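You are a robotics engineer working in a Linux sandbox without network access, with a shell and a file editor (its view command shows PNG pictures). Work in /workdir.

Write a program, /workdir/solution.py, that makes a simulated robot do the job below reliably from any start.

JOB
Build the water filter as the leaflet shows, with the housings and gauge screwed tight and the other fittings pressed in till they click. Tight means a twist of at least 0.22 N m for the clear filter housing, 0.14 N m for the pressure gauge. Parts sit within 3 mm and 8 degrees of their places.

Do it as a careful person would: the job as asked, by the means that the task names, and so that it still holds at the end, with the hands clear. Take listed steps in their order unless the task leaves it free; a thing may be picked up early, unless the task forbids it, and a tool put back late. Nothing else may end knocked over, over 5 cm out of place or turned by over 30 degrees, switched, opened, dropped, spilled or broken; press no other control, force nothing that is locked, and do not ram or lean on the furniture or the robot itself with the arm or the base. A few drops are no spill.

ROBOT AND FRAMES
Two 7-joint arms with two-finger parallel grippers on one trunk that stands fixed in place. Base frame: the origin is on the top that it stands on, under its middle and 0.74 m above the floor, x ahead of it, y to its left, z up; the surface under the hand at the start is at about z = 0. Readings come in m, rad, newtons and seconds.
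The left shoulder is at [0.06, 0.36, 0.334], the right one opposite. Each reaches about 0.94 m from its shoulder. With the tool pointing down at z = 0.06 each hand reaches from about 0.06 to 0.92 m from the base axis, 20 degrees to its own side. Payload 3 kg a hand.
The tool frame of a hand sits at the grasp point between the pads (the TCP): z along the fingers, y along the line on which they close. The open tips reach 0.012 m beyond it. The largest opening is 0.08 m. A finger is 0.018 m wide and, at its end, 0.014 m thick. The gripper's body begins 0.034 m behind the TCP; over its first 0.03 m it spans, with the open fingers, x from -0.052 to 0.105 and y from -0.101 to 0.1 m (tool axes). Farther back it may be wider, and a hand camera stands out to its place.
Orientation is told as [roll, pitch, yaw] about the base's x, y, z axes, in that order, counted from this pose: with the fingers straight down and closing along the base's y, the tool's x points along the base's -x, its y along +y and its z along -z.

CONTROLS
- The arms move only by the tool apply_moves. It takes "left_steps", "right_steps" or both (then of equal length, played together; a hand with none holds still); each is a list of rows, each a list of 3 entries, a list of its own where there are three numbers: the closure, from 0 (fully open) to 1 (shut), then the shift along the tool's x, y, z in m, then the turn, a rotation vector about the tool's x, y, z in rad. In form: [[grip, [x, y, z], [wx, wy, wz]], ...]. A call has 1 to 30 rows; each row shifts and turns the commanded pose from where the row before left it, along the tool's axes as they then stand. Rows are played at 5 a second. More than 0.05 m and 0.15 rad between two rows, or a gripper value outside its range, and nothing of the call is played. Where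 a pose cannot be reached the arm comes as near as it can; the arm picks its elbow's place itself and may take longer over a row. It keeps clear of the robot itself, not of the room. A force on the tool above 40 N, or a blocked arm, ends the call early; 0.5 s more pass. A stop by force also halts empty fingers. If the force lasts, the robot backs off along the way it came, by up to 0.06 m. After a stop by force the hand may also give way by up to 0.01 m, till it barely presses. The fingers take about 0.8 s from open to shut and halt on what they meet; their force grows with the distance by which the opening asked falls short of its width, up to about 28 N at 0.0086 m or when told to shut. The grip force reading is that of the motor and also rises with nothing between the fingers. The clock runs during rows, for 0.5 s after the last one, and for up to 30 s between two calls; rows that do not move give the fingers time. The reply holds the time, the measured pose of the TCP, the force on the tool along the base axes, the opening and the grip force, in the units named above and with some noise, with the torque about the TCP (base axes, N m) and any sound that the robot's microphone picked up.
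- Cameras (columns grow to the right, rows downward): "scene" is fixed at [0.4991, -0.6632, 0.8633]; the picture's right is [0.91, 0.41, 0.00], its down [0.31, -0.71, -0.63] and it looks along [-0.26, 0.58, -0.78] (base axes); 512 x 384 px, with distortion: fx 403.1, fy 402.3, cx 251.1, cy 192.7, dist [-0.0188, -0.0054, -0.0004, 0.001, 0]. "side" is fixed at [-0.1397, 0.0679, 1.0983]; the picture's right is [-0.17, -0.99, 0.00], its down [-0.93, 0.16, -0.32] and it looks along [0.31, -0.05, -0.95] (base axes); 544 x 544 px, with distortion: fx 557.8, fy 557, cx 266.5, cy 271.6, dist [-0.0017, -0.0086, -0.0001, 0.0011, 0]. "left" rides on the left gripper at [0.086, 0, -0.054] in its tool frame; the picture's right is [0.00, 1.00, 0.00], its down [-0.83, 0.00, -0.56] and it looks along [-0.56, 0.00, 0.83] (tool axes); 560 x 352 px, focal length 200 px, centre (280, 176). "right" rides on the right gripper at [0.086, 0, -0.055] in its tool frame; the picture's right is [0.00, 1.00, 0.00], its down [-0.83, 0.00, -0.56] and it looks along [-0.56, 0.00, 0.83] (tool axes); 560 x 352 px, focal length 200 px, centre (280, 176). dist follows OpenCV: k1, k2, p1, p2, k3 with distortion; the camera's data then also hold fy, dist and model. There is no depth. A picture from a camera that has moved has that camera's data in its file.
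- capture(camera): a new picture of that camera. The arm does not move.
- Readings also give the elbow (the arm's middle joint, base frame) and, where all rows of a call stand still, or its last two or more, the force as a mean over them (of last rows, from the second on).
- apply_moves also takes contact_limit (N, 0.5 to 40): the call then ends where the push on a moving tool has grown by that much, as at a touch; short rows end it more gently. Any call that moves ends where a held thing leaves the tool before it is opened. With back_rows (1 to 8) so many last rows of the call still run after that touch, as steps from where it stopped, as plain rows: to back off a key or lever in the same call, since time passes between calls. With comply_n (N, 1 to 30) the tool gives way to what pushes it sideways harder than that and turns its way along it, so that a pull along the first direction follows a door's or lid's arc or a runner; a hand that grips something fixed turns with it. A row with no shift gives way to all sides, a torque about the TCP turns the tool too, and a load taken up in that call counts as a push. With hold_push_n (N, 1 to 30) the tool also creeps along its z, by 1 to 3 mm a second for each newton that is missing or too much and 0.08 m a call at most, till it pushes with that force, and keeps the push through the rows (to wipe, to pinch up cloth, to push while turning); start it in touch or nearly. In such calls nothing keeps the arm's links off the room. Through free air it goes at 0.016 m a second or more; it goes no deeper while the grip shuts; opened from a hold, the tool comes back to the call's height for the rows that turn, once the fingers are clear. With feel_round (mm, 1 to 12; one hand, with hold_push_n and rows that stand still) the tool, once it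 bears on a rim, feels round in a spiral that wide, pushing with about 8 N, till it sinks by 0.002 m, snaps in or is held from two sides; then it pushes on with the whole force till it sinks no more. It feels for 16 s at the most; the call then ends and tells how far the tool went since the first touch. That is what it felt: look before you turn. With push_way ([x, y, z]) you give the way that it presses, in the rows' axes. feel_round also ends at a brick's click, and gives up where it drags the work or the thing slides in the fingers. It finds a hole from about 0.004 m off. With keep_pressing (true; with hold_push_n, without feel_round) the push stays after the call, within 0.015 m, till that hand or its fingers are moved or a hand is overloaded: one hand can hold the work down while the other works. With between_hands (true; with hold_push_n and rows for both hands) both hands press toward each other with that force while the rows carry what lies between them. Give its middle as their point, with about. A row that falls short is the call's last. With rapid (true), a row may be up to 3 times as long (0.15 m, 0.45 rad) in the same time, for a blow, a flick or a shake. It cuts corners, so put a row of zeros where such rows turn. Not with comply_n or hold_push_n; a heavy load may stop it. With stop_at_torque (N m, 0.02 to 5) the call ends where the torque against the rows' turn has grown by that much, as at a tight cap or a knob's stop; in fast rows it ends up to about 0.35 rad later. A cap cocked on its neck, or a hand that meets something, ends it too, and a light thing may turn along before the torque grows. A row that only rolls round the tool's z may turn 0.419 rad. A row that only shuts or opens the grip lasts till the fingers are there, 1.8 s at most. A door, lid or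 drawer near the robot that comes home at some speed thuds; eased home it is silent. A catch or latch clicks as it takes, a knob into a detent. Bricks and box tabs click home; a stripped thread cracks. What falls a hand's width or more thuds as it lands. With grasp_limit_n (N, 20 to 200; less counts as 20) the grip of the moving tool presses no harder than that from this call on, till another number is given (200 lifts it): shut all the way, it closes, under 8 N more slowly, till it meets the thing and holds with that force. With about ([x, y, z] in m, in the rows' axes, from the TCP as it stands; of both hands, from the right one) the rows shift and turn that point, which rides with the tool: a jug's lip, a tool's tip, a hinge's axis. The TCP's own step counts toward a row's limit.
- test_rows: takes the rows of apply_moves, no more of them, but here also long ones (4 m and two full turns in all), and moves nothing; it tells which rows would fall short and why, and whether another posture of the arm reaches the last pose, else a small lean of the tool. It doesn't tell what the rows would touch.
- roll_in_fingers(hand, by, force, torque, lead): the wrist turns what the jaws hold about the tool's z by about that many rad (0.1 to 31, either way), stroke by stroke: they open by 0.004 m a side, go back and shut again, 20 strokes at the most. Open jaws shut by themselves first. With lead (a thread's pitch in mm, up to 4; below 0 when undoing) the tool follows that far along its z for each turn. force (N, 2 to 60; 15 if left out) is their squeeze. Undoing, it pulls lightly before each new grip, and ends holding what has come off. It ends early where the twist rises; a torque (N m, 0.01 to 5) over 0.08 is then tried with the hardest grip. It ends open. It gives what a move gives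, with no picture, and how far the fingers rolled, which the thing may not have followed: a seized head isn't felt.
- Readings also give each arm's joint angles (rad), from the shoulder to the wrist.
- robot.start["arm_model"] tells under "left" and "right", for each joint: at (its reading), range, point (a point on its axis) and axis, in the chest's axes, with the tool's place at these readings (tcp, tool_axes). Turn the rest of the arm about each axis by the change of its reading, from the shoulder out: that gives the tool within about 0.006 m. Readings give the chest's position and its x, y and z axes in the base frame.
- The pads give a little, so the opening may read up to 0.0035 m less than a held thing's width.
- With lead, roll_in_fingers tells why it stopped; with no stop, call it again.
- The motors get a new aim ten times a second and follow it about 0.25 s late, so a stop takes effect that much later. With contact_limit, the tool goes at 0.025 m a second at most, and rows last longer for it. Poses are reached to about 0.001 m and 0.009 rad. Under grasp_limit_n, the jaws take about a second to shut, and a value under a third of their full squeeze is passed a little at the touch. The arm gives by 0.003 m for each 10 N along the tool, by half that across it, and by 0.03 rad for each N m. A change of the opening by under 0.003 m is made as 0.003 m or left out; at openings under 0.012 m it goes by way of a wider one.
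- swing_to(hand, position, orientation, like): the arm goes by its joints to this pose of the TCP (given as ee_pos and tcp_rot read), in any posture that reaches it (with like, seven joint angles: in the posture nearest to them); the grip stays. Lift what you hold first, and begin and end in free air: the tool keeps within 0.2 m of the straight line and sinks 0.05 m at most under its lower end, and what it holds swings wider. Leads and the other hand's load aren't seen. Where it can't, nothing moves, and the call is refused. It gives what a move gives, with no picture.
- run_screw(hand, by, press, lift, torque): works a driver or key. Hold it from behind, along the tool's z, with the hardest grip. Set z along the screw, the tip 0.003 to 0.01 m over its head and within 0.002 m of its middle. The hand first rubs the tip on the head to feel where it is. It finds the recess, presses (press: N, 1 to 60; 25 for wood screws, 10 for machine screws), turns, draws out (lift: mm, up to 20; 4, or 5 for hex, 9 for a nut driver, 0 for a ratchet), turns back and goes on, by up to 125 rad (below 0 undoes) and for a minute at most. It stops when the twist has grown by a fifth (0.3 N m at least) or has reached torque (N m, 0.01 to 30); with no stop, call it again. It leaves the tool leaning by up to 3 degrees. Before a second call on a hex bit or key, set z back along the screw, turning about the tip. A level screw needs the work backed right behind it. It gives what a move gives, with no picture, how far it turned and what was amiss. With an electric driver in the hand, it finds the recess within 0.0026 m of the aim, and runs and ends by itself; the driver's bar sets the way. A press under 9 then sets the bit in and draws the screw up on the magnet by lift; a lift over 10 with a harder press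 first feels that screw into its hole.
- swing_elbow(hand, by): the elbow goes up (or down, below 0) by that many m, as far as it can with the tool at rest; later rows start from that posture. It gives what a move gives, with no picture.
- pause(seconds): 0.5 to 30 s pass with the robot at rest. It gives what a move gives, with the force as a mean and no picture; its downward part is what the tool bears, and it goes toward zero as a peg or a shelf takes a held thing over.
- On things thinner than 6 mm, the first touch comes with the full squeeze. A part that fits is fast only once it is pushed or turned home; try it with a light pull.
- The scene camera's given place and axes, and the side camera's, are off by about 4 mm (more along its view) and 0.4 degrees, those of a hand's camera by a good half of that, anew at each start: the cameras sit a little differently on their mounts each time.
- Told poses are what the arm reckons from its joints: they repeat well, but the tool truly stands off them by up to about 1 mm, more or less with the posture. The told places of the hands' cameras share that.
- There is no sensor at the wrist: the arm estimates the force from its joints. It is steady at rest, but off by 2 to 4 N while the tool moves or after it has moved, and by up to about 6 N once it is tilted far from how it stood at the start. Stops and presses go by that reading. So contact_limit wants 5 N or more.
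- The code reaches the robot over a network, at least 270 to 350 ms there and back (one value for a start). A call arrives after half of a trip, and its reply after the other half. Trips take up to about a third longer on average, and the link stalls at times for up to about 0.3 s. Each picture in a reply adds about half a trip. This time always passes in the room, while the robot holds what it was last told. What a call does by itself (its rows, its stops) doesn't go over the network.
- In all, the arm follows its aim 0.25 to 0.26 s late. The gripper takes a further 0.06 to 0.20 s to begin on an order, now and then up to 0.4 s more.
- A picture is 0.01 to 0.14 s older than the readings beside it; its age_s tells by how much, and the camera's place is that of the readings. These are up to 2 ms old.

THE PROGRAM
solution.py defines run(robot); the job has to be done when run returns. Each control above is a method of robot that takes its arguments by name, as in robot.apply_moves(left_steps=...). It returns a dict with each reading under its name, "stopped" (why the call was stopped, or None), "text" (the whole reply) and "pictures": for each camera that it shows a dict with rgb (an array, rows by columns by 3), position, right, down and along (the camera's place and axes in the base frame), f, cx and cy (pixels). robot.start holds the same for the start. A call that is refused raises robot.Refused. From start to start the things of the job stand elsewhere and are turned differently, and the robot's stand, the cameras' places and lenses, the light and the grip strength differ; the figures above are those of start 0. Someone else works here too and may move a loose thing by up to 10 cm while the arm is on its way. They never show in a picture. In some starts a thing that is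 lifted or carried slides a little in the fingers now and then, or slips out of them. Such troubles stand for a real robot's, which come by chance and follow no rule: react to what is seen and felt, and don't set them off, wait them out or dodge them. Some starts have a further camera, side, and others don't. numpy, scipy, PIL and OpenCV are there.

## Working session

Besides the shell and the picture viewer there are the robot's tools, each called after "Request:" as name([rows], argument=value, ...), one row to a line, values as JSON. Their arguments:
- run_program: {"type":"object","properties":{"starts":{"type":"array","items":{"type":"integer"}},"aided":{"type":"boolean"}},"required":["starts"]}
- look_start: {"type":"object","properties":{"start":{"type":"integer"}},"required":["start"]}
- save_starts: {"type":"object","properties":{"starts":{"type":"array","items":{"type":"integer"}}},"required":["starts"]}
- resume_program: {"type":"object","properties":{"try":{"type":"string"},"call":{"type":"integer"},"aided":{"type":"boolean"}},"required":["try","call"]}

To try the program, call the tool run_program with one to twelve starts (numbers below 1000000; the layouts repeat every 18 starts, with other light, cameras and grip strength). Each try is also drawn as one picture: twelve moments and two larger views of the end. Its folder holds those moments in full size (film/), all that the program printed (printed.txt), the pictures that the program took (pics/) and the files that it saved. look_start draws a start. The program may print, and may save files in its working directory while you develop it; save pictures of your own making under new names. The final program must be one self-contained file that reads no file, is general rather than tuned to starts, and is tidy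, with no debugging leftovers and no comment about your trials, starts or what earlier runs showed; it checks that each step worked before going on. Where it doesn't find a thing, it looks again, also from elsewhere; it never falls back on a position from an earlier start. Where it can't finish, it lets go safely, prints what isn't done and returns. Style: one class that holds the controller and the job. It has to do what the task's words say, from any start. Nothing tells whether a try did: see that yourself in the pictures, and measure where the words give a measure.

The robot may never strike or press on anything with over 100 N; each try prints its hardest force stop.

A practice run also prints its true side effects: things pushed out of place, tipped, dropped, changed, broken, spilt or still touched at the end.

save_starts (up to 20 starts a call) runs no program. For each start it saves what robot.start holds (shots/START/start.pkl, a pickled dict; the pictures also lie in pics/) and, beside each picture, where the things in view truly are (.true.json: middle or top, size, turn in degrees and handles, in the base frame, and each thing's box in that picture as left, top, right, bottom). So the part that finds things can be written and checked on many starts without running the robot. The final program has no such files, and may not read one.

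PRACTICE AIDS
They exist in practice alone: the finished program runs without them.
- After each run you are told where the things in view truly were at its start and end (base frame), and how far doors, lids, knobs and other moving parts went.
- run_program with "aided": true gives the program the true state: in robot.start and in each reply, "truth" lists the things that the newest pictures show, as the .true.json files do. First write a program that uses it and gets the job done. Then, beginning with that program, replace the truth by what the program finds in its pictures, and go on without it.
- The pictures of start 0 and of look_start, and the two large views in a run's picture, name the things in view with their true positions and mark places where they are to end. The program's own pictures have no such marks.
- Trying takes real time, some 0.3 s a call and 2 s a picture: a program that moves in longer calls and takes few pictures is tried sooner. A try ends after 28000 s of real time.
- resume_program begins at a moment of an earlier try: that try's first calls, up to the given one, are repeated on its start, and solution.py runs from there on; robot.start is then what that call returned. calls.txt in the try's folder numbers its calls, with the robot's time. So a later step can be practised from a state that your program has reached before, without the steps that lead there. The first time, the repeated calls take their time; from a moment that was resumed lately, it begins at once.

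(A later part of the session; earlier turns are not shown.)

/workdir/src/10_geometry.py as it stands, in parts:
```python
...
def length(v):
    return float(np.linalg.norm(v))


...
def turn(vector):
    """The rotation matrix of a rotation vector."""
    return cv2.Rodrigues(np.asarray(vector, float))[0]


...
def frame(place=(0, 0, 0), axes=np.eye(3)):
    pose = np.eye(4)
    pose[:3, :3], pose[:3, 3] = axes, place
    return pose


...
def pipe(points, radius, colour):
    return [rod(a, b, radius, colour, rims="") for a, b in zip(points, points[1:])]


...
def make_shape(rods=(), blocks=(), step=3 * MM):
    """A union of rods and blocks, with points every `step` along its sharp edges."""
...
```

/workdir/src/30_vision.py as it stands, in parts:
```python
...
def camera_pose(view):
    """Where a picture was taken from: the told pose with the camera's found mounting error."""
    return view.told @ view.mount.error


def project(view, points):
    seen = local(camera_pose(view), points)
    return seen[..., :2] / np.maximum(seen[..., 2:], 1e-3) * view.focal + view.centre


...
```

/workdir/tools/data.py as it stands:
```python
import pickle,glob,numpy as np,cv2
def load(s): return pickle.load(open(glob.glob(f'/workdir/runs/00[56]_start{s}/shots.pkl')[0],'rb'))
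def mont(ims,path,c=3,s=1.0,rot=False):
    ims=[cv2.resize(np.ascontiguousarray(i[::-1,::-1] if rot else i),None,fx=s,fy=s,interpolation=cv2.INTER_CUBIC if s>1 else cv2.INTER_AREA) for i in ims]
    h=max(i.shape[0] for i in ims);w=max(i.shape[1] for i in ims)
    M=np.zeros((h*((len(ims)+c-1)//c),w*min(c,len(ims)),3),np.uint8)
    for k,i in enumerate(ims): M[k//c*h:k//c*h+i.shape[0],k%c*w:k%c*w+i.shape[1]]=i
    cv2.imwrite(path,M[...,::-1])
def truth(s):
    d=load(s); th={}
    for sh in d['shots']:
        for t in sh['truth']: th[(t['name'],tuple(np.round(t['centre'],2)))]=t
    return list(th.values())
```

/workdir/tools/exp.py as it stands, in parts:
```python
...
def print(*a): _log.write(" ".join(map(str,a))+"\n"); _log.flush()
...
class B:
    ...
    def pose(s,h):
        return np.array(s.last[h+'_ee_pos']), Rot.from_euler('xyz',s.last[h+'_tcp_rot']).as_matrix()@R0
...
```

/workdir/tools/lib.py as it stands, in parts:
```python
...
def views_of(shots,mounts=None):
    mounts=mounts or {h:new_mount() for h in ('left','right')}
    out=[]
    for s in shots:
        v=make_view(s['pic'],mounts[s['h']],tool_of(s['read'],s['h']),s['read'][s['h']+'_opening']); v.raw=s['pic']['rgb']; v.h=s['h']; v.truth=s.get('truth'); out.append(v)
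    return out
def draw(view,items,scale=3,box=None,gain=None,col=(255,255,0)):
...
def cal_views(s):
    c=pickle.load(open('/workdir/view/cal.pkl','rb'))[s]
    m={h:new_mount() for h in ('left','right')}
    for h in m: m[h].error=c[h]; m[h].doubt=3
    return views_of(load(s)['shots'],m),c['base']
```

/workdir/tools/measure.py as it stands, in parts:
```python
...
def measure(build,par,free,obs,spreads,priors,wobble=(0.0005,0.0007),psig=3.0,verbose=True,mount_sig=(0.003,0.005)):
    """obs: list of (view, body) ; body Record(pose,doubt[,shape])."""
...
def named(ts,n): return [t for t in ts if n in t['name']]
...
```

```bash
cd /workdir; for s in 7 25; do grep -E "shot|grip|stop" runs/008_start$s/log.txt | sed "s/'ring', //g" | cut -c1-200; done
```

```text
  shot 0 left before []
  13.6 l grip0 pos [289.3 142.2  27.8] err [0.3 0.6 0.3] [-0.002  0.002 -0.002] F [0.7, 0.7, -0.1] M [-0.19, 0.23, 0.12] op 0.0034 34.8
  shot 1 left grip [([0.265, 0.31, 0.017], -91.0, 0), ([0.264, 0.226, 0.017], -91.0, 0), ([0.263, 0.143, 0.019], -92.0, 2)]
  shot 2 left lifted [([0.265, 0.31, 0.017], -91.0, 0), ([0.264, 0.226, 0.017], -91.0, 0), ([0.263, 0.142, 0.148], -92.0, 2)]
  shot 3 left over [([0.265, 0.31, 0.017], -91.0, 0), ([0.264, 0.226, 0.017], -91.0, 0), ([0.388, 0.004, 0.054], -92.0, 2)]
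  22.9 l grip0.012 pos [414.2   3.8  63.9] err [0.8 0.3 0.4] [-0.002  0.002 -0.002] F [0.9, -0.2, -0.5] M [-0.22, 0.17, 0.37] op 0.0121 0.1
  shot 4 left open [([0.265, 0.31, 0.017], -91.0, 0), ([0.264, 0.226, 0.017], -91.0, 0), ([0.388, 0.004, 0.036], -92.0, 0)]
  shot 5 left released [('base', [0.361, -0.081, 0.029], -91.0, 0), ([0.265, 0.31, 0.017], -91.0, 0), ([0.264, 0.226, 0.017], -91.0, 0), ([0.387, 0.004, 0.036], -92.0, 0)]
  shot 6 left before []
  33.3 l grip0 pos [290.1 225.3  28.4] err [-0.2 -0.3  0.9] [-0.002  0.002 -0.002] F [-0.1, 0.0, 0.3] M [-0.09, 0.23, 0.07] op 0.0034 35.0
  shot 7 left grip [([0.266, 0.31, 0.017], -91.0, 0), ([0.264, 0.225, 0.017], -91.0, 0), ([0.387, 0.004, 0.036], -92.0, 0)]
  shot 8 left lifted [([0.266, 0.31, 0.017], -91.0, 0), ([0.264, 0.226, 0.147], -91.0, 0), ([0.387, 0.004, 0.036], -92.0, 0)]
  shot 9 left over [([0.266, 0.31, 0.017], -91.0, 0), ([0.387, -0.083, 0.053], -91.0, 0), ([0.387, 0.004, 0.036], -92.0, 0)]
  43.4 l grip0.012 pos [412.5 -82.7  64.2] err [-0.2 -0.2  0.7] [-0.002  0.002 -0.002] F [-0.3, -0.1, 1.3] M [-0.02, 0.14, -0.04] op 0.0124 0.0
  shot 10 left open [([0.266, 0.31, 0.017], -91.0, 0), ([0.384, -0.082, 0.036], -91.0, 0), ([0.387, 0.004, 0.036], -92.0, 0)]
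  shot 11 left released [('base', [0.361, -0.081, 0.029], -91.0, 0), ([0.266, 0.31, 0.017], -91.0, 0), ([0.384, -0.082, 0.036], -91.0, 0), ([0.387, 0.004, 0.036], -92.0, 0)]
  shot 12 left before []
  52.8 l grip0 pos [299.1 287.  197.9] err [  7.6 -22.6 173.9] [-0.002  0.002 -0.002] F [0.9, 0.7, 0.9] M [-0.08, 0.29, 0.07] op 0.0 24.5
  shot 13 left grip [([0.266, 0.31, 0.017], -91.0, 0), ([0.384, -0.082, 0.036], -91.0, 0), ([0.387, 0.004, 0.036], -92.0, 0)]
  shot 14 left lifted [([0.266, 0.31, 0.017], -91.0, 0), ([0.384, -0.082, 0.036], -91.0, 0), ([0.387, 0.004, 0.036], -92.0, 0)]
  59.6 l  pos [ 406.2 -150.3  327.9] err [ -2.8  18.1 174.4] [ 0.003  0.009 -0.004] F [0.8, 2.3, 0.8] M [-0.23, 0.29, 0.11] op 0.0 24.7 stops so far: 1, the hardest at 40 N stopped in row 11 (right ha
  61.0 l  pos [ 406.5 -157.6  224. ] err [ -2.5  10.8 148.5] [ 0.004 -0.    -0.   ] F [0.2, 0.7, 0.4] M [-0.04, 0.12, 0.02] op 0.0 24.0 left hand out of reach, approached as far as the arm can: row 3 
  62.9 l  pos [ 406.7 -156.9  212.4] err [ -2.3  11.5 148.9] [ 0.004 -0.002 -0.   ] F [0.2, 0.7, 0.3] M [-0.08, 0.09, 0.31] op 0.0 24.2 stops so far: 1, the hardest at 40 N
  shot 15 left over [([0.266, 0.31, 0.017], -91.0, 0), ([0.384, -0.082, 0.036], -91.0, 0), ([0.387, 0.004, 0.036], -92.0, 0)]
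  64.7 l grip0.012 pos [ 406.7 -156.9  212.3] err [ -2.3  11.5 148.8] [ 0.004 -0.002 -0.   ] F [0.1, 0.7, 0.2] M [-0.08, 0.09, 0.31] op 0.0121 0.0 stops so far: 1, the hardest at 40 N
  shot 16 left open [([0.266, 0.31, 0.017], -91.0, 0), ([0.384, -0.082, 0.036], -91.0, 0), ([0.387, 0.004, 0.036], -92.0, 0)]
  66.2 l  pos [ 406.2 -156.7  225.2] err [ -2.8  11.7 121.7] [ 0.004 -0.002 -0.   ] F [0.5, 0.2, -1.1] M [-0.04, 0.28, 0.18] op 0.0121 0.0 left hand out of reach, approached as far as the arm can: row
  shot 17 left released [('base', [0.361, -0.081, 0.029], -91.0, 0), ([0.266, 0.31, 0.017], -91.0, 0), ([0.384, -0.082, 0.036], -91.0, 0), ([0.387, 0.004, 0.036], -92.0, 0)]
  67.9 l  pos [ 406.1 -156.9  225.3] err [-2.9 11.5 41.8] [ 0.004 -0.002 -0.   ] F [0.5, 0.1, -1.1] M [-0.02, 0.28, 0.18] op 0.0121 0.0 left hand out of reach, approached as far as the arm can: row 1 
  shot 0 left before []
  13.0 l grip0 pos [288.6 141.7  28. ] err [-0.4  0.1  0.5] [0.    0.    0.002] F [1.0, 0.3, 0.2] M [0.09, 0.13, -0.06] op 0.0035 34.6
  shot 1 left grip [([0.265, 0.31, 0.017], -91.0, 0), ([0.264, 0.226, 0.017], -91.0, 0), ([0.263, 0.142, 0.019], -91.0, 1)]
  shot 2 left lifted [([0.265, 0.31, 0.017], -91.0, 0), ([0.264, 0.226, 0.017], -91.0, 0), ([0.263, 0.142, 0.148], -91.0, 1)]
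  shot 3 left over [([0.265, 0.31, 0.017], -91.0, 0), ([0.264, 0.226, 0.017], -91.0, 0), ([0.386, 0.004, 0.05], -91.0, 9)]
  21.9 l grip0.012 pos [411.8   3.3  64.8] err [ 1.5 -0.2  1.1] [-0.    -0.     0.003] F [4.2, -1.1, 1.6] M [0.27, 0.03, -0.04] op 0.0119 0.0
  shot 4 left open [([0.265, 0.31, 0.017], -91.0, 0), ([0.264, 0.226, 0.017], -91.0, 0), ([0.388, 0.004, 0.036], -91.0, 0)]
  shot 5 left released [('base', [0.36, -0.081, 0.029], -91.0, 0), ([0.265, 0.31, 0.017], -91.0, 0), ([0.264, 0.226, 0.017], -91.0, 0), ([0.387, 0.004, 0.036], -91.0, 0)]
  shot 6 left before []
  32.7 l grip0 pos [289.3 224.5  24.5] err [-1.  -1.1  0.5] [-0.002 -0.002  0.   ] F [-0.6, -0.1, -0.4] M [0.19, -0.05, -0.12] op 0.0038 35.0
  shot 7 left grip [([0.265, 0.31, 0.017], -91.0, 0), ([0.264, 0.225, 0.018], -90.0, 1), ([0.387, 0.004, 0.036], -91.0, 0)]
  shot 8 left lifted [([0.265, 0.31, 0.017], -91.0, 0), ([0.263, 0.226, 0.148], -90.0, 1), ([0.387, 0.004, 0.036], -91.0, 0)]
  shot 9 left over [([0.265, 0.31, 0.017], -91.0, 0), ([0.384, -0.082, 0.051], -90.0, 15), ([0.387, 0.004, 0.036], -91.0, 0)]
  42.3 l grip0.012 pos [408.1 -82.6  64.8] err [ 1.  -0.1  1.2] [-0.001 -0.002  0.004] F [5.0, -0.1, 1.6] M [0.32, 0.13, 0.07] op 0.011 0.1
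  shot 10 left open [([0.265, 0.31, 0.017], -91.0, 0), ([0.384, -0.082, 0.045], -90.0, 17), ([0.387, 0.004, 0.036], -91.0, 0)]
  shot 11 left released [('base', [0.378, -0.081, 0.029], -91.0, 0), ([0.265, 0.31, 0.017], -91.0, 0), ([0.385, -0.083, 0.048], -91.0, 24), ([0.402, 0.005, 0.036], -91.0, 0)]
  shot 12 left before []
  51.6 l grip0 pos [299.9 280.8 198.6] err [  8.4 -28.8 171.1] [-0.002 -0.017  0.003] F [1.0, 0.8, -0.8] M [-0.03, 0.08, -0.05] op 0.0 27.3
  shot 13 left grip [([0.265, 0.31, 0.017], -91.0, 0), ([0.385, -0.083, 0.048], -91.0, 24), ([0.402, 0.005, 0.036], -91.0, 0)]
  shot 14 left lifted [([0.265, 0.31, 0.017], -91.0, 0), ([0.385, -0.083, 0.048], -91.0, 24), ([0.402, 0.005, 0.036], -91.0, 0)]
  58.3 l  pos [ 400.8 -147.5  327.2] err [ -5.2  20.9 173.7] [ 0.001 -0.012 -0.002] F [0.6, 0.4, -0.7] M [0.05, 0.16, 0.01] op 0.0 0.0 stops so far: 1, the hardest at 40 N stopped in row 11 (left hand
  59.5 l  pos [ 401.5 -152.4  262.7] err [ -4.5  16.  187.2] [ 0.006 -0.    -0.   ] F [-0.7, -0.6, -1.1] M [0.15, 0.04, 0.12] op 0.0 0.2 left hand out of reach, approached as far as the arm can: row 2
  61.8 l  pos [ 401.6 -152.8  250.6] err [ -4.4  15.6 187.1] [ 0.004 -0.002 -0.   ] F [-0.8, 0.1, -0.2] M [0.11, -0.06, -0.02] op 0.0 0.1 stops so far: 1, the hardest at 40 N
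  shot 15 left over [([0.265, 0.31, 0.017], -91.0, 0), ([0.385, -0.083, 0.048], -91.0, 24), ([0.402, 0.005, 0.036], -91.0, 0)]
  63.7 l grip0.012 pos [ 401.6 -152.7  250.7] err [ -4.4  15.7 187.2] [ 0.004 -0.002 -0.   ] F [-0.9, 0.1, -0.2] M [0.11, -0.07, -0.01] op 0.0119 0.0 stops so far: 1, the hardest at 40 N
  shot 16 left open [([0.265, 0.31, 0.017], -91.0, 0), ([0.385, -0.083, 0.048], -91.0, 24), ([0.402, 0.005, 0.036], -91.0, 0)]
  65.4 l  pos [ 401.7 -152.7  265.4] err [ -4.3  15.7 161.9] [ 0.004 -0.002 -0.   ] F [0.5, 0.4, -2.0] M [0.09, 0.06, -0.04] op 0.0119 0.0 left hand out of reach, approached as far as the arm can: row
  shot 17 left released [('base', [0.378, -0.081, 0.029], -91.0, 0), ([0.265, 0.31, 0.017], -91.0, 0), ([0.385, -0.083, 0.048], -91.0, 24), ([0.402, 0.005, 0.036], -91.0, 0)]
  67.5 l  pos [ 403.4 -150.7  342.4] err [ -2.6  17.7 158.9] [-0.    -0.002 -0.002] F [0.3, 8.3, -6.5] M [-0.44, 0.11, -0.13] op 0.0119 0.0 stops so far: 1, the hardest at 40 N
```

```bash
cd /workdir && for s in 7 25; do grep -A3 "shot 11" runs/008_start$s/log.txt | tail -2| cut -c1-700; grep "stopped in" runs/008_start$s/log.txt | cut -c1-600; done; echo; sed 's/ M \[[^]]*\]//' runs/008_start43/log.txt | tail -n +5| cut -c1-260 | head -34; echo;  sed 's/ M \[[^]]*\]//' runs/008_start61/log.txt | tail -n +5| cut -c1-300 | head -5; echo;  sed 's/ M \[[^]]*\]//' runs/008_start79/log.txt | tail -n +5| cut -c1-260
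```

```text
  49.8 l  pos [299.1 286.9 199. ] err [  7.6 -23.1  -1. ] [-0.002  0.002 -0.002] F [1.1, 0.8, 0.3] M [-0.03, 0.36, 0.13] op 0.0205 0.1 left hand out of reach, approached as far as the arm can: row 9 (row 9: the arm would meet the robot's body; short by 0.024 m and 0.0 rad)
  50.8 l  pos [299.1 286.9 198. ] err [  7.6 -22.7 174. ] [-0.002  0.002 -0.002] F [0.9, 0.7, 0.9] M [-0.07, 0.3, 0.08] op 0.0205 0.0 left hand out of reach, approached as far as the arm can: row 1 (row 1: the arm would meet the robot's body; short by 0.043 m and 0.0 rad)
  59.6 l  pos [ 406.2 -150.3  327.9] err [ -2.8  18.1 174.4] [ 0.003  0.009 -0.004] F [0.8, 2.3, 0.8] M [-0.23, 0.29, 0.11] op 0.0 24.7 stops so far: 1, the hardest at 40 N stopped in row 11 (right hand): the force on the tool passed its limit at 40 N (the readings are from after the stop) (hand on the other arm); the commanded pose is now the measured one
  48.9 l  pos [299.9 280.8 198.7] err [  8.4 -29.2  -1.3] [-0.001 -0.019  0.003] F [1.0, 0.6, -0.7] M [-0.01, 0.09, -0.05] op 0.0197 0.0 left hand out of reach, approached as far as the arm can: row 9 (row 9: the arm would meet the robot's body; short by 0.03 m and 0.017 rad)
  49.9 l  pos [299.9 280.8 198.6] err [  8.4 -28.8 171.1] [-0.002 -0.017  0.003] F [0.9, 0.8, -0.8] M [-0.04, 0.09, -0.05] op 0.0197 0.0 left hand out of reach, approached as far as the arm can: row 1 (row 1: the arm would meet the robot's body; short by 0.043 m and 0.0 rad)
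  58.3 l  pos [ 400.8 -147.5  327.2] err [ -5.2  20.9 173.7] [ 0.001 -0.012 -0.002] F [0.6, 0.4, -0.7] M [0.05, 0.16, 0.01] op 0.0 0.0 stops so far: 1, the hardest at 40 N stopped in row 11 (left hand): the force on the tool passed its limit at 40 N (the readings are from after the stop) (hand on the other arm); the commanded pose is now the measured one

  11.2 l  pos [355.9 155.3 249.6] err [ 0.9  0.3 -0.4] [-0.002 -0.004 -0.   ] F [0.0, 2.6, 0.6] op 0.0322 0.1
  14.3 l  pos [355.7 155.2 249.9] err [ 0.7  0.2 -0.1] [-0.005 -0.002  0.004] F [1.0, 1.2, 1.1] op 0.0322 0.1
  24.0 l  pos [354.9 154.7  37.2] err [-0.1 -0.3  5.2] [-0.005 -0.002 -0.002] F [-1.0, 0.8, 1.8] op 0.0324 0.6 stopped in row 5 (left hand): the force on the tool changed by as much as was asked; the commanded pose now lies on the row's line, as far along as t
  shot 0 left before [('stopper', [0.355, 0.155, 0.021], 177.0, 0)]
  26.0 l grip0 pos [355.5 155.5  37.3] err [0.6 0.8 0.1] [ 0.001 -0.     0.   ] F [-0.6, 1.2, 0.8] op 0.0144 45.5
  27.5 l  pos [355.5 154.3 167.3] err [ 0.6 -0.4  0.1] [0.007 0.002 0.002] F [0.1, 0.0, -1.0] op 0.0144 45.2
  shot 1 left held [('stopper', [0.355, 0.154, 0.151], 177.0, 0)]
  29.9 l  pos [318.7 -81.4 147.8] err [ 1.5 -0.7 -2.2] [0.005 0.002 0.003] F [-0.5, 1.2, 0.7] op 0.0144 45.3
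  31.6 l  pos [318.2 -80.5  72.8] err [ 1.   0.2 -1.2] [0.003 0.002 0.003] F [1.2, 3.1, -0.5] op 0.0144 45.3
  shot 2 left over [('stopper', [0.317, -0.081, 0.057], 177.0, 0)]
  33.3 l down pos [318.  -80.5  70.7] err [ 0.8  0.2 -1.3] [0.003 0.002 0.003] F [0.7, 2.7, -0.5] op 0.0144 45.6
  34.4 l down pos [318.2 -80.7  68.6] err [ 1.   0.  -1.4] [0.003 0.002 0.002] F [0.9, 2.7, -0.3] op 0.0144 45.5
  35.5 l down pos [318.1 -80.4  66.5] err [ 0.9  0.3 -1.5] [0.003 0.002 0.003] F [1.2, 1.8, 0.1] op 0.0144 45.3
  36.6 l down pos [318.  -80.4  65.2] err [ 0.8  0.3 -0.8] [0.003 0.002 0.003] F [0.8, 1.6, 1.9] op 0.0144 44.9
  37.7 l down pos [318.  -80.5  65.1] err [0.8 0.2 1.1] [0.003 0.002 0.003] F [0.2, 1.9, 5.3] op 0.0144 45.9
  38.8 l down pos [318.1 -80.6  65. ] err [0.9 0.1 3. ] [0.003 0.    0.003] F [-0.9, 4.6, 11.1] op 0.0144 45.2
  40.0 l down pos [318.4 -80.6  64.4] err [1.2 0.1 4.4] [0.003 0.    0.003] F [-1.9, 6.8, 15.1] op 0.0144 44.5
  41.1 l down pos [318.5 -80.6  62.2] err [1.3 0.1 4.2] [0.003 0.    0.003] F [-2.6, 5.0, 13.5] op 0.0144 45.4
  42.2 l down pos [318.5 -80.5  62. ] err [1.3 0.2 6. ] [0.003 0.    0.003] F [-3.2, 7.6, 19.3] op 0.0148 45.2
  43.3 l down pos [318.2 -80.3  61.1] err [1.  0.4 7.1] [0.003 0.    0.003] F [-4.9, 10.2, 22.3] op 0.0148 45.1 heard: snap
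  44.4 l down pos [318.2 -80.3  61.1] err [1.  0.4 9.1] [ 0.003 -0.002  0.004] F [-5.3, 10.8, 26.9] op 0.0148 44.8
  45.6 l down pos [318.4 -80.1  60.5] err [ 1.2  0.6 10.5] [ 0.002 -0.002  0.005] F [-6.2, 12.6, 31.3] op 0.0148 45.2
  shot 3 left down [('base', [0.361, -0.082, 0.029], -91.0, 0), ('stopper', [0.317, -0.081, 0.048], 174.0, 0)]
  47.9 l tug pos [318.4 -80.   60.4] err [ 1.2  0.7 -0.1] [0.007 0.    0.007] F [-0.4, 2.0, 3.2] op 0.0148 44.5
  49.5 l tug pos [318.4 -80.   60.4] err [ 1.2  0.7 -2.1] [ 0.005 -0.001  0.005] F [0.5, 0.6, -3.2] op 0.0148 45.1
  50.8 l grip0.03 pos [318.5 -80.4  61.2] err [ 1.3  0.3 -1.3] [ 0.007 -0.002  0.005] F [0.9, 2.3, -0.6] op 0.0297 0.0
  52.1 l  pos [317.9 -80.6 110.8] err [ 0.7  0.1 -1.7] [0.005 0.003 0.004] F [1.5, 0.5, -0.5] op 0.0297 0.1
  shot 4 left done [('base', [0.361, -0.082, 0.029], -91.0, 0), ('stopper', [0.317, -0.081, 0.048], 174.0, 0)]
  55.0 l  pos [300.7 148.9 299.5] err [ 0.7 -1.1 -0.5] [-0.     0.003  0.003] F [1.3, 2.8, -1.3] op 0.0297 0.0
  57.9 l  pos [380.2 398.5 341.1] err [ 0.2 -1.5  1.1] [0.005 0.003 0.004] F [1.0, 1.1, -0.7] op 0.0297 0.0
  61.0 r  pos [ 285.9 -310.6  231.1] err [27.9  3.4 31.1] [ 0.002 -0.004 -0.353] F [-1.6, -1.4, -0.3] op 0.052 0.0 right hand out of reach, approached as far as the arm can: row 9 (row 9: the arm would meet the robot's body; short by 0.008 m and 0.07 rad)
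  62.1 r  pos [ 285.7 -310.8  231.1] err [ 27.7   3.2 207.1] [-0.    -0.002 -0.354] F [-1.0, -0.7, -0.2] op 0.052 0.1 right hand out of reach, approached as far as the arm can: row 1 (row 1: joint 2, 4 at its end (1 is at the shoulder); short by 0.044 m and 0.
  shot 5 right before [('knob', [0.258, -0.314, 0.019], -94.0, 0)]
  64.4 r grip0 pos [ 285.7 -310.8  231. ] err [ 27.7   3.2 207. ] [-0.001 -0.004 -0.354] F [-1.0, -0.7, -0.1] op 0.0 34.4

   9.3 r  pos [ 269.  -379.1  262.8] err [17.  12.9 12.8] [-0.002  0.002 -0.195] F [-0.3, -0.8, -3.0] op 0.0601 0.0 right hand out of reach, approached as far as the arm can: row 9 (row 9: joint 2, 4 at its end (1 is at the shoulder); short by 0.007 m and 0.052 rad)
  11.1 r  pos [ 270.4 -379.6  260.7] err [ 18.4  12.4 220.7] [-0.002  0.002 -0.195] F [0.2, 0.7, -1.1] op 0.0601 0.2 right hand out of reach, approached as far as the arm can: row 1 (row 1: joint 2, 4 at its end (1 is at the shoulder); short by 0.04 m and 0.0 rad)
  shot 0 right before [('gauge', [0.252, -0.392, 0.027], -94.0, 0)]
  13.2 r grip0 pos [ 270.3 -379.6  260.6] err [ 18.3  12.4 220.6] [-0.002  0.002 -0.195] F [0.3, 0.9, -1.2] op 0.0 25.5
  14.8 r  pos [ 270.9 -379.1  420.3] err [ 18.9  12.9 220.3] [ 0.     0.    -0.195] F [0.8, 1.1, -2.8] op 0.0 26.0

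   8.2 r  pos [ 432.5 -480.8  196.9] err [-0.8 -0.8  0. ] [ 0.005  0.    -0.001] F [1.5, 1.2, 0.5] op 0.04 0.1
  shot 0 right spout [('spout', [0.418, -0.48, 0.089], -94.0, 4)]
  10.8 r  pos [ 429.3 -469.1  197.2] err [0.5 0.1 0.3] [-0.003  0.003  0.004] F [1.9, -0.7, -0.2] op 0.04 0.1
  shot 1 right spout [('spout', [0.418, -0.48, 0.089], -94.0, 4)]
  13.4 r  pos [ 419.7 -457.7  250.1] err [-0.3  0.3  0.1] [0.002 0.002 0.002] F [0.8, -0.4, 0.8] op 0.04 0.1
  18.3 r  pos [ 420.  -458.5  148.4] err [ 0.  -0.5  0.4] [ 0.002  0.002 -0.002] F [0.7, 0.3, 0.9] op 0.04 0.1
  shot 2 right before [('spout', [0.418, -0.48, 0.089], -94.0, 4)]
  20.3 r grip0 pos [ 420.1 -458.4  148.5] err [ 0.1 -0.4  0.5] [ 0.002  0.002 -0.002] F [0.7, 0.3, 0.9] op 0.0093 42.9
  shot 3 right grip [('spout', [0.418, -0.48, 0.089], -95.0, 4)]
  23.3 r  pos [ 419.8 -458.6  297.8] err [-0.2 -0.6 -0.2] [ 0.     0.004 -0.002] F [0.6, 0.7, -1.5] op 0.0093 43.2
  25.7 r  pos [ 360.  -120.3  330. ] err [ 0.  -0.3  0. ] [ 0.     0.002 -0.004] F [0.3, -0.2, -0.8] op 0.0093 42.4
  shot 4 right held [('spout', [0.358, -0.141, 0.27], -95.0, 4)]
  28.7 l  pos [369.1  73.9 318.1] err [  9.1 276.4  18.8] [-0.312  0.315 -0.673] F [1.4, 1.2, -0.4] op 0.08 0.0 left hand out of reach, approached as far as the arm can: row 8 (row 8: the arm would meet the other arm; short by 0.045 m and 0.122 rad)
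  29.7 r  pos [ 359.9 -120.3  329.5] err [-0.1 -0.3 -0.5] [ 0.     0.002 -0.002] F [0.5, -0.3, -0.6] op 0.0093 43.5
  shot 5 left side [('spout', [0.358, -0.142, 0.27], -95.0, 4)]
  shot 6 right own []
  32.8 r  pos [ 360.2 -120.5  329.6] err [ 0.2 -0.5 -0.4] [ 0.001 -0.002 -0.   ] F [0.5, 1.1, 0.1] op 0.0093 43.4
  shot 7 left side [('spout', [0.344, -0.134, 0.27], -141.0, 4)]
  shot 8 right own []
  35.1 r  pos [ 360.  -120.3  329.5] err [ 0.  -0.3 -0.5] [ 0.002 -0.001  0.635] F [1.0, 0.4, 0.5] op 0.0093 43.6 right hand out of reach, approached as far as the arm can: row 2 (row 2: the arm would meet the other arm; short by 0.0 m and 0.122 rad)
  shot 9 left side [('spout', [0.342, -0.131, 0.27], -148.0, 4)]
  shot 10 right own []
```

View /workdir/runs/008_start7/film.png

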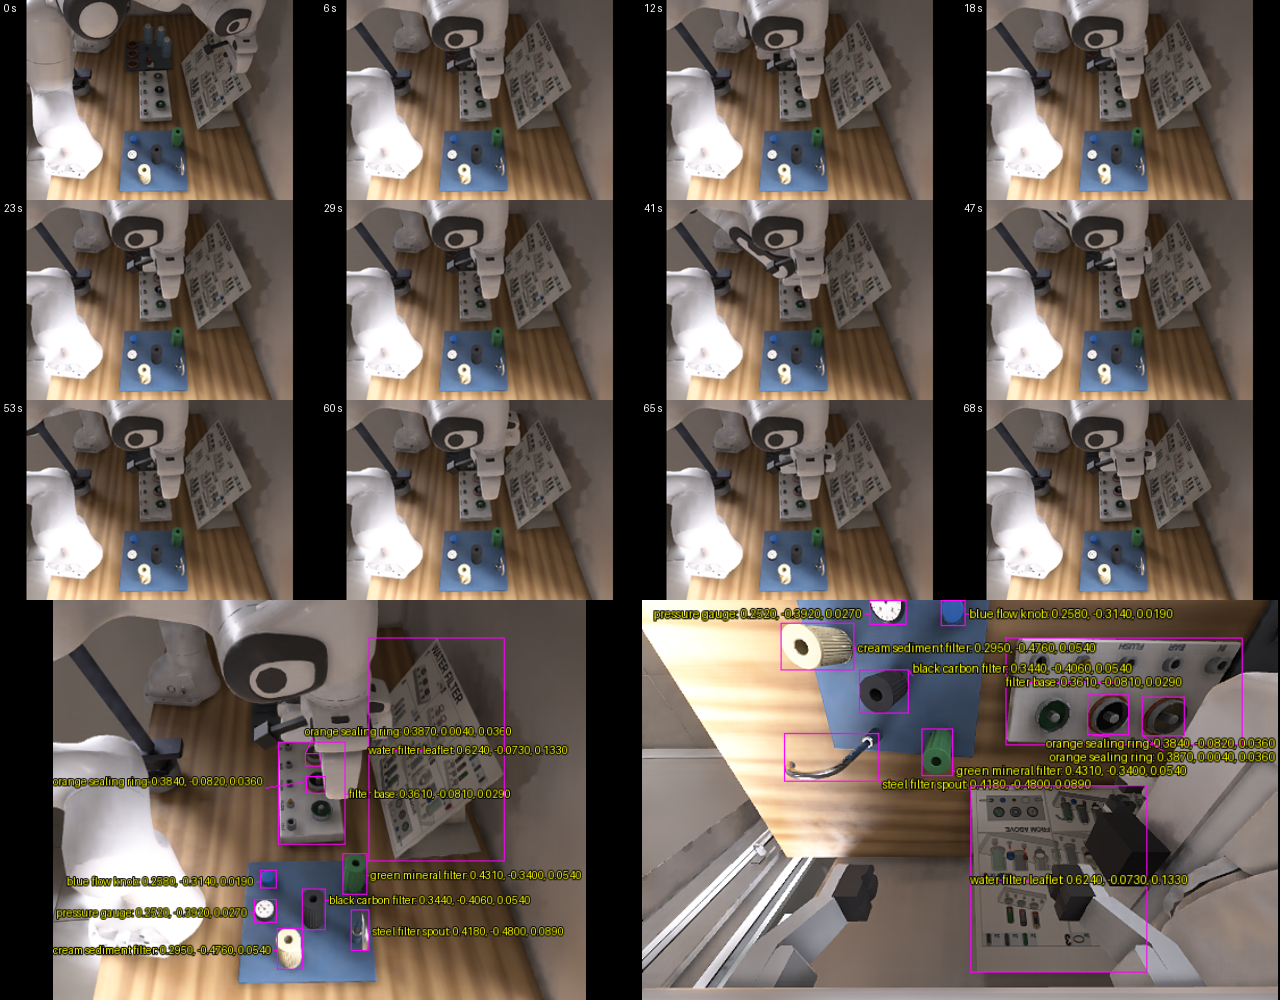

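```bash
cd /workdir
export OMP_NUM_THREADS=1 && cat > tools/t.py <<'E'
from lib import *
ims=[]
def crop(v,c,r):
    p=project(v,np.array([c]))[0]; d=length(camera_pose(v)[:3,3]-c); w=r/d*200*1.2
    if not(w<p[0]<560-w and w<p[1]<352-w): return
    M=np.array([[150/w,0,150-p[0]*150/w],[0,150/w,150-p[1]*150/w]])
    im=cv2.warpAffine(v.raw,M,(300,300),flags=cv2.INTER_CUBIC).astype(float); ims.append((255*np.clip(im/np.percentile(im,99.7),0,1)**.8).astype(np.uint8))
for s,name,ks in ((0,'gauge',(8,9,10,11)),(0,'knob',(6,8,9,11)),(1,'gauge',(6,10,11)),(12,'stopper',(2,3))):
    W,_=cal_views(s); t=[t for t in truth(s) if name in t['name']][0]
    for k in ks: crop(W[k],np.array(t['centre']),0.035)
d=pickle.load(open('/workdir/runs/008_start79/shots.pkl','rb')); W=views_of(d)
for k in (0,1,2,4,5,7): crop(W[k],np.array([t for t in d[k]['truth'] if 'spout' in t['name']][0]['centre']),0.075)
mont(ims,'/workdir/view/a.png',6)
E
cd tools; python t.py
```

```text
(no output)
```

View /workdir/view/a.png

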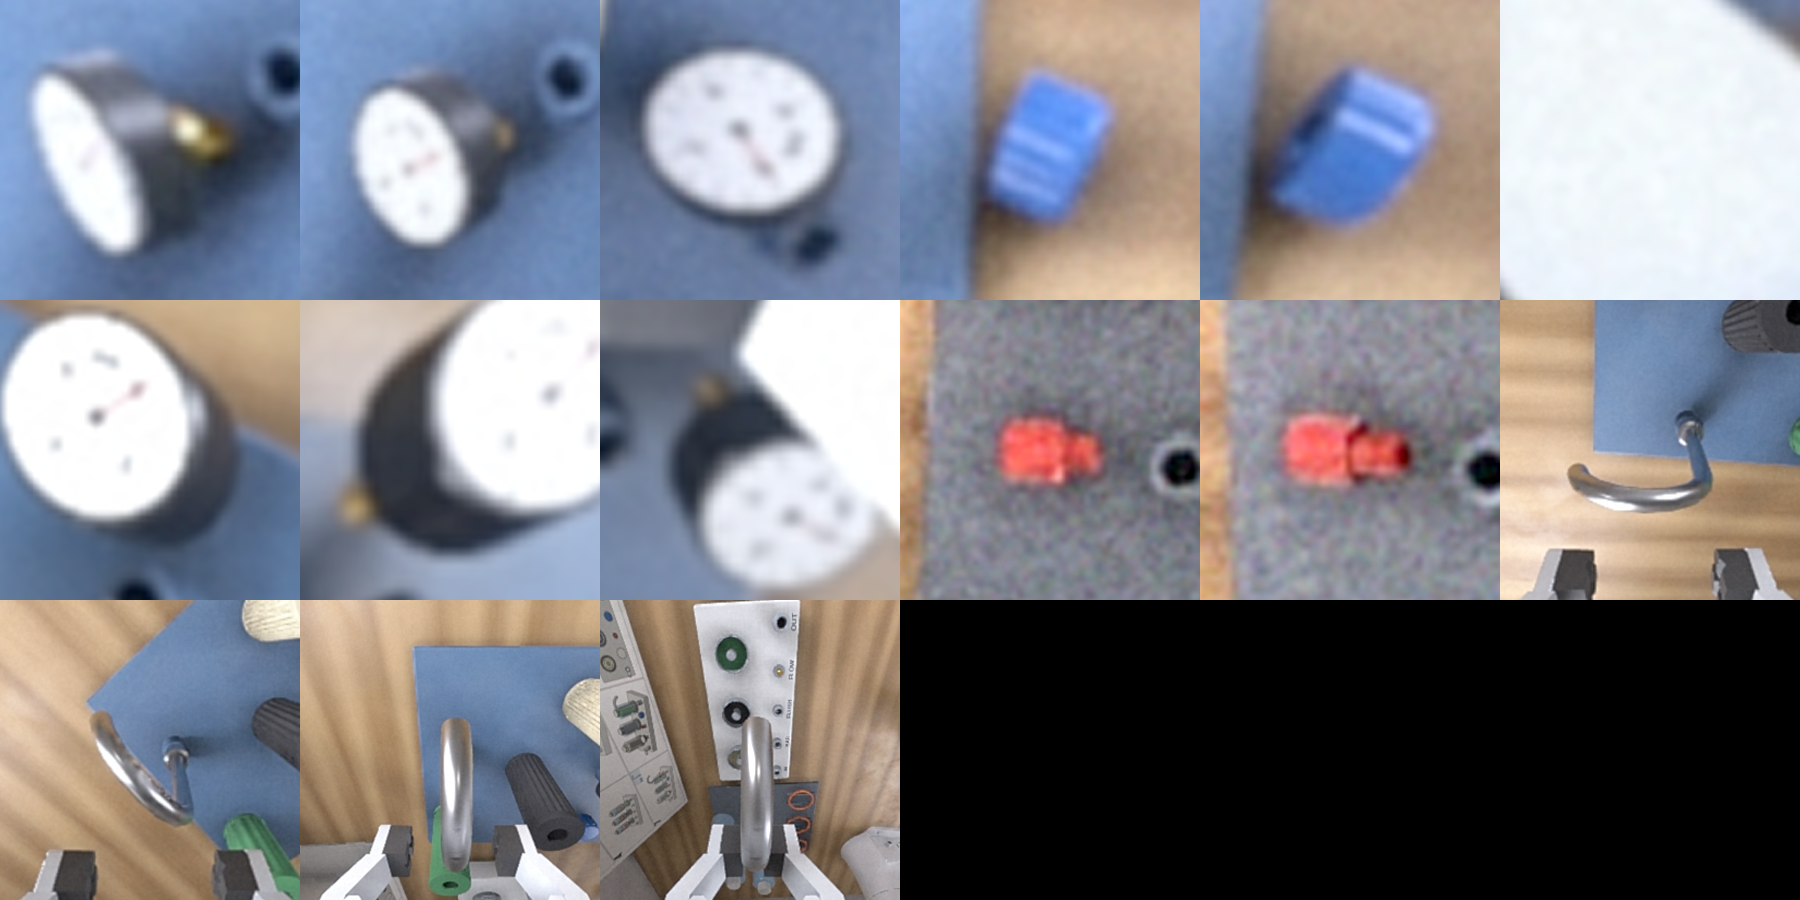

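```bash
cd /workdir && export OMP_NUM_THREADS=1 && cat > tools/m_spout.py <<'E'
from measure import *
par=dict(r=5.5,z1=125.5,Ra=29,drop=8,c0=22,c1=32,rc=9.5,end=180)
def build(p):
    R=Record(**p); A=np.linspace(0,R.end*DEG,9)
    pts=[(0,0,R.c1)]+[(R.Ra*(1-np.cos(a)),0,R.z1+R.Ra*np.sin(a)) for a in A]
    pts.append(np.array(pts[-1])+R.drop*np.array([np.sin(A[-1]),0,np.cos(A[-1])]))
    r=pipe(pts,R.r,None); r[-1].rims='E'
    return make_shape(r+[rod(R.c0,R.c1,R.rc)])
obs=[];B=[]
def init(t):
    Rm=turn(Z*t['yaw']*DEG)@turn(Y*t['tilt']*DEG)
    return Record(pose=frame(np.array(t['centre'])-Rm@[0.027,0,0.080],Rm),doubt=np.array([.001,.001,.0003,.02,.02,.05]))
for s in range(18):
    W,_=cal_views(s); b=init(named(truth(s),'spout')[0]); B.append(b)
    obs+=[(v,b) for v in W[8:]]
d=pickle.load(open('/workdir/runs/008_start79/shots.pkl','rb')); W=views_of(d); b=init(named(truth(7),'spout')[0]); obs+=[(v,b) for v in W[:3]]
measure(build,par,list(par),obs,[4,3,3,2,2,2,1.5,1.5,1,1,1],None)
for b in B[:8]: print(b.pose[:3,3].round(4),Rotation.from_matrix(b.pose[:3,:3]).as_euler('xyz',degrees=True).round(1))
mont([draw(v,[(build(par),b.pose)],400) for v,b in obs[-12:]],'/workdir/view/a.png',4)
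print(cal_views(1)[1].round(5))
E
cd tools; python m_spout.py
```

```text
median res 0.387 r=4.55(0.03) z1=124.13(0.67) Ra=29.82(0.14) drop=7.74(1.17) c0=19.94(0.91) c1=35.56(0.75) rc=9.81(0.11) end=179.95(1.70)
[ 0.368  -0.375   0.0117] [ -0.4   4.7 -90. ]
[ 0.4593 -0.2436  0.0111] [ -0.1   3.6 -95.9]
[ 0.4573 -0.3286  0.0111] [ -0.2   3.7 -90.3]
[ 0.457  -0.2785  0.0111] [ -0.3   3.5 -90.4]
[ 0.4068 -0.3287  0.0111] [ -0.3   4.  -90.8]
[ 0.4532 -0.3317  0.0111] [ -0.3   3.8 -92.3]
[ 0.4069 -0.2784  0.0111] [ -0.    3.7 -90.5]
[ 0.4202 -0.4478  0.0111] [ -0.3   3.7 -95.2]
[[ 0.99769  0.06795 -0.       0.32513]
 [-0.06795  0.99769 -0.       0.10439]
 [ 0.       0.       1.       0.     ]
 [ 0.       0.       0.       1.     ]]
```

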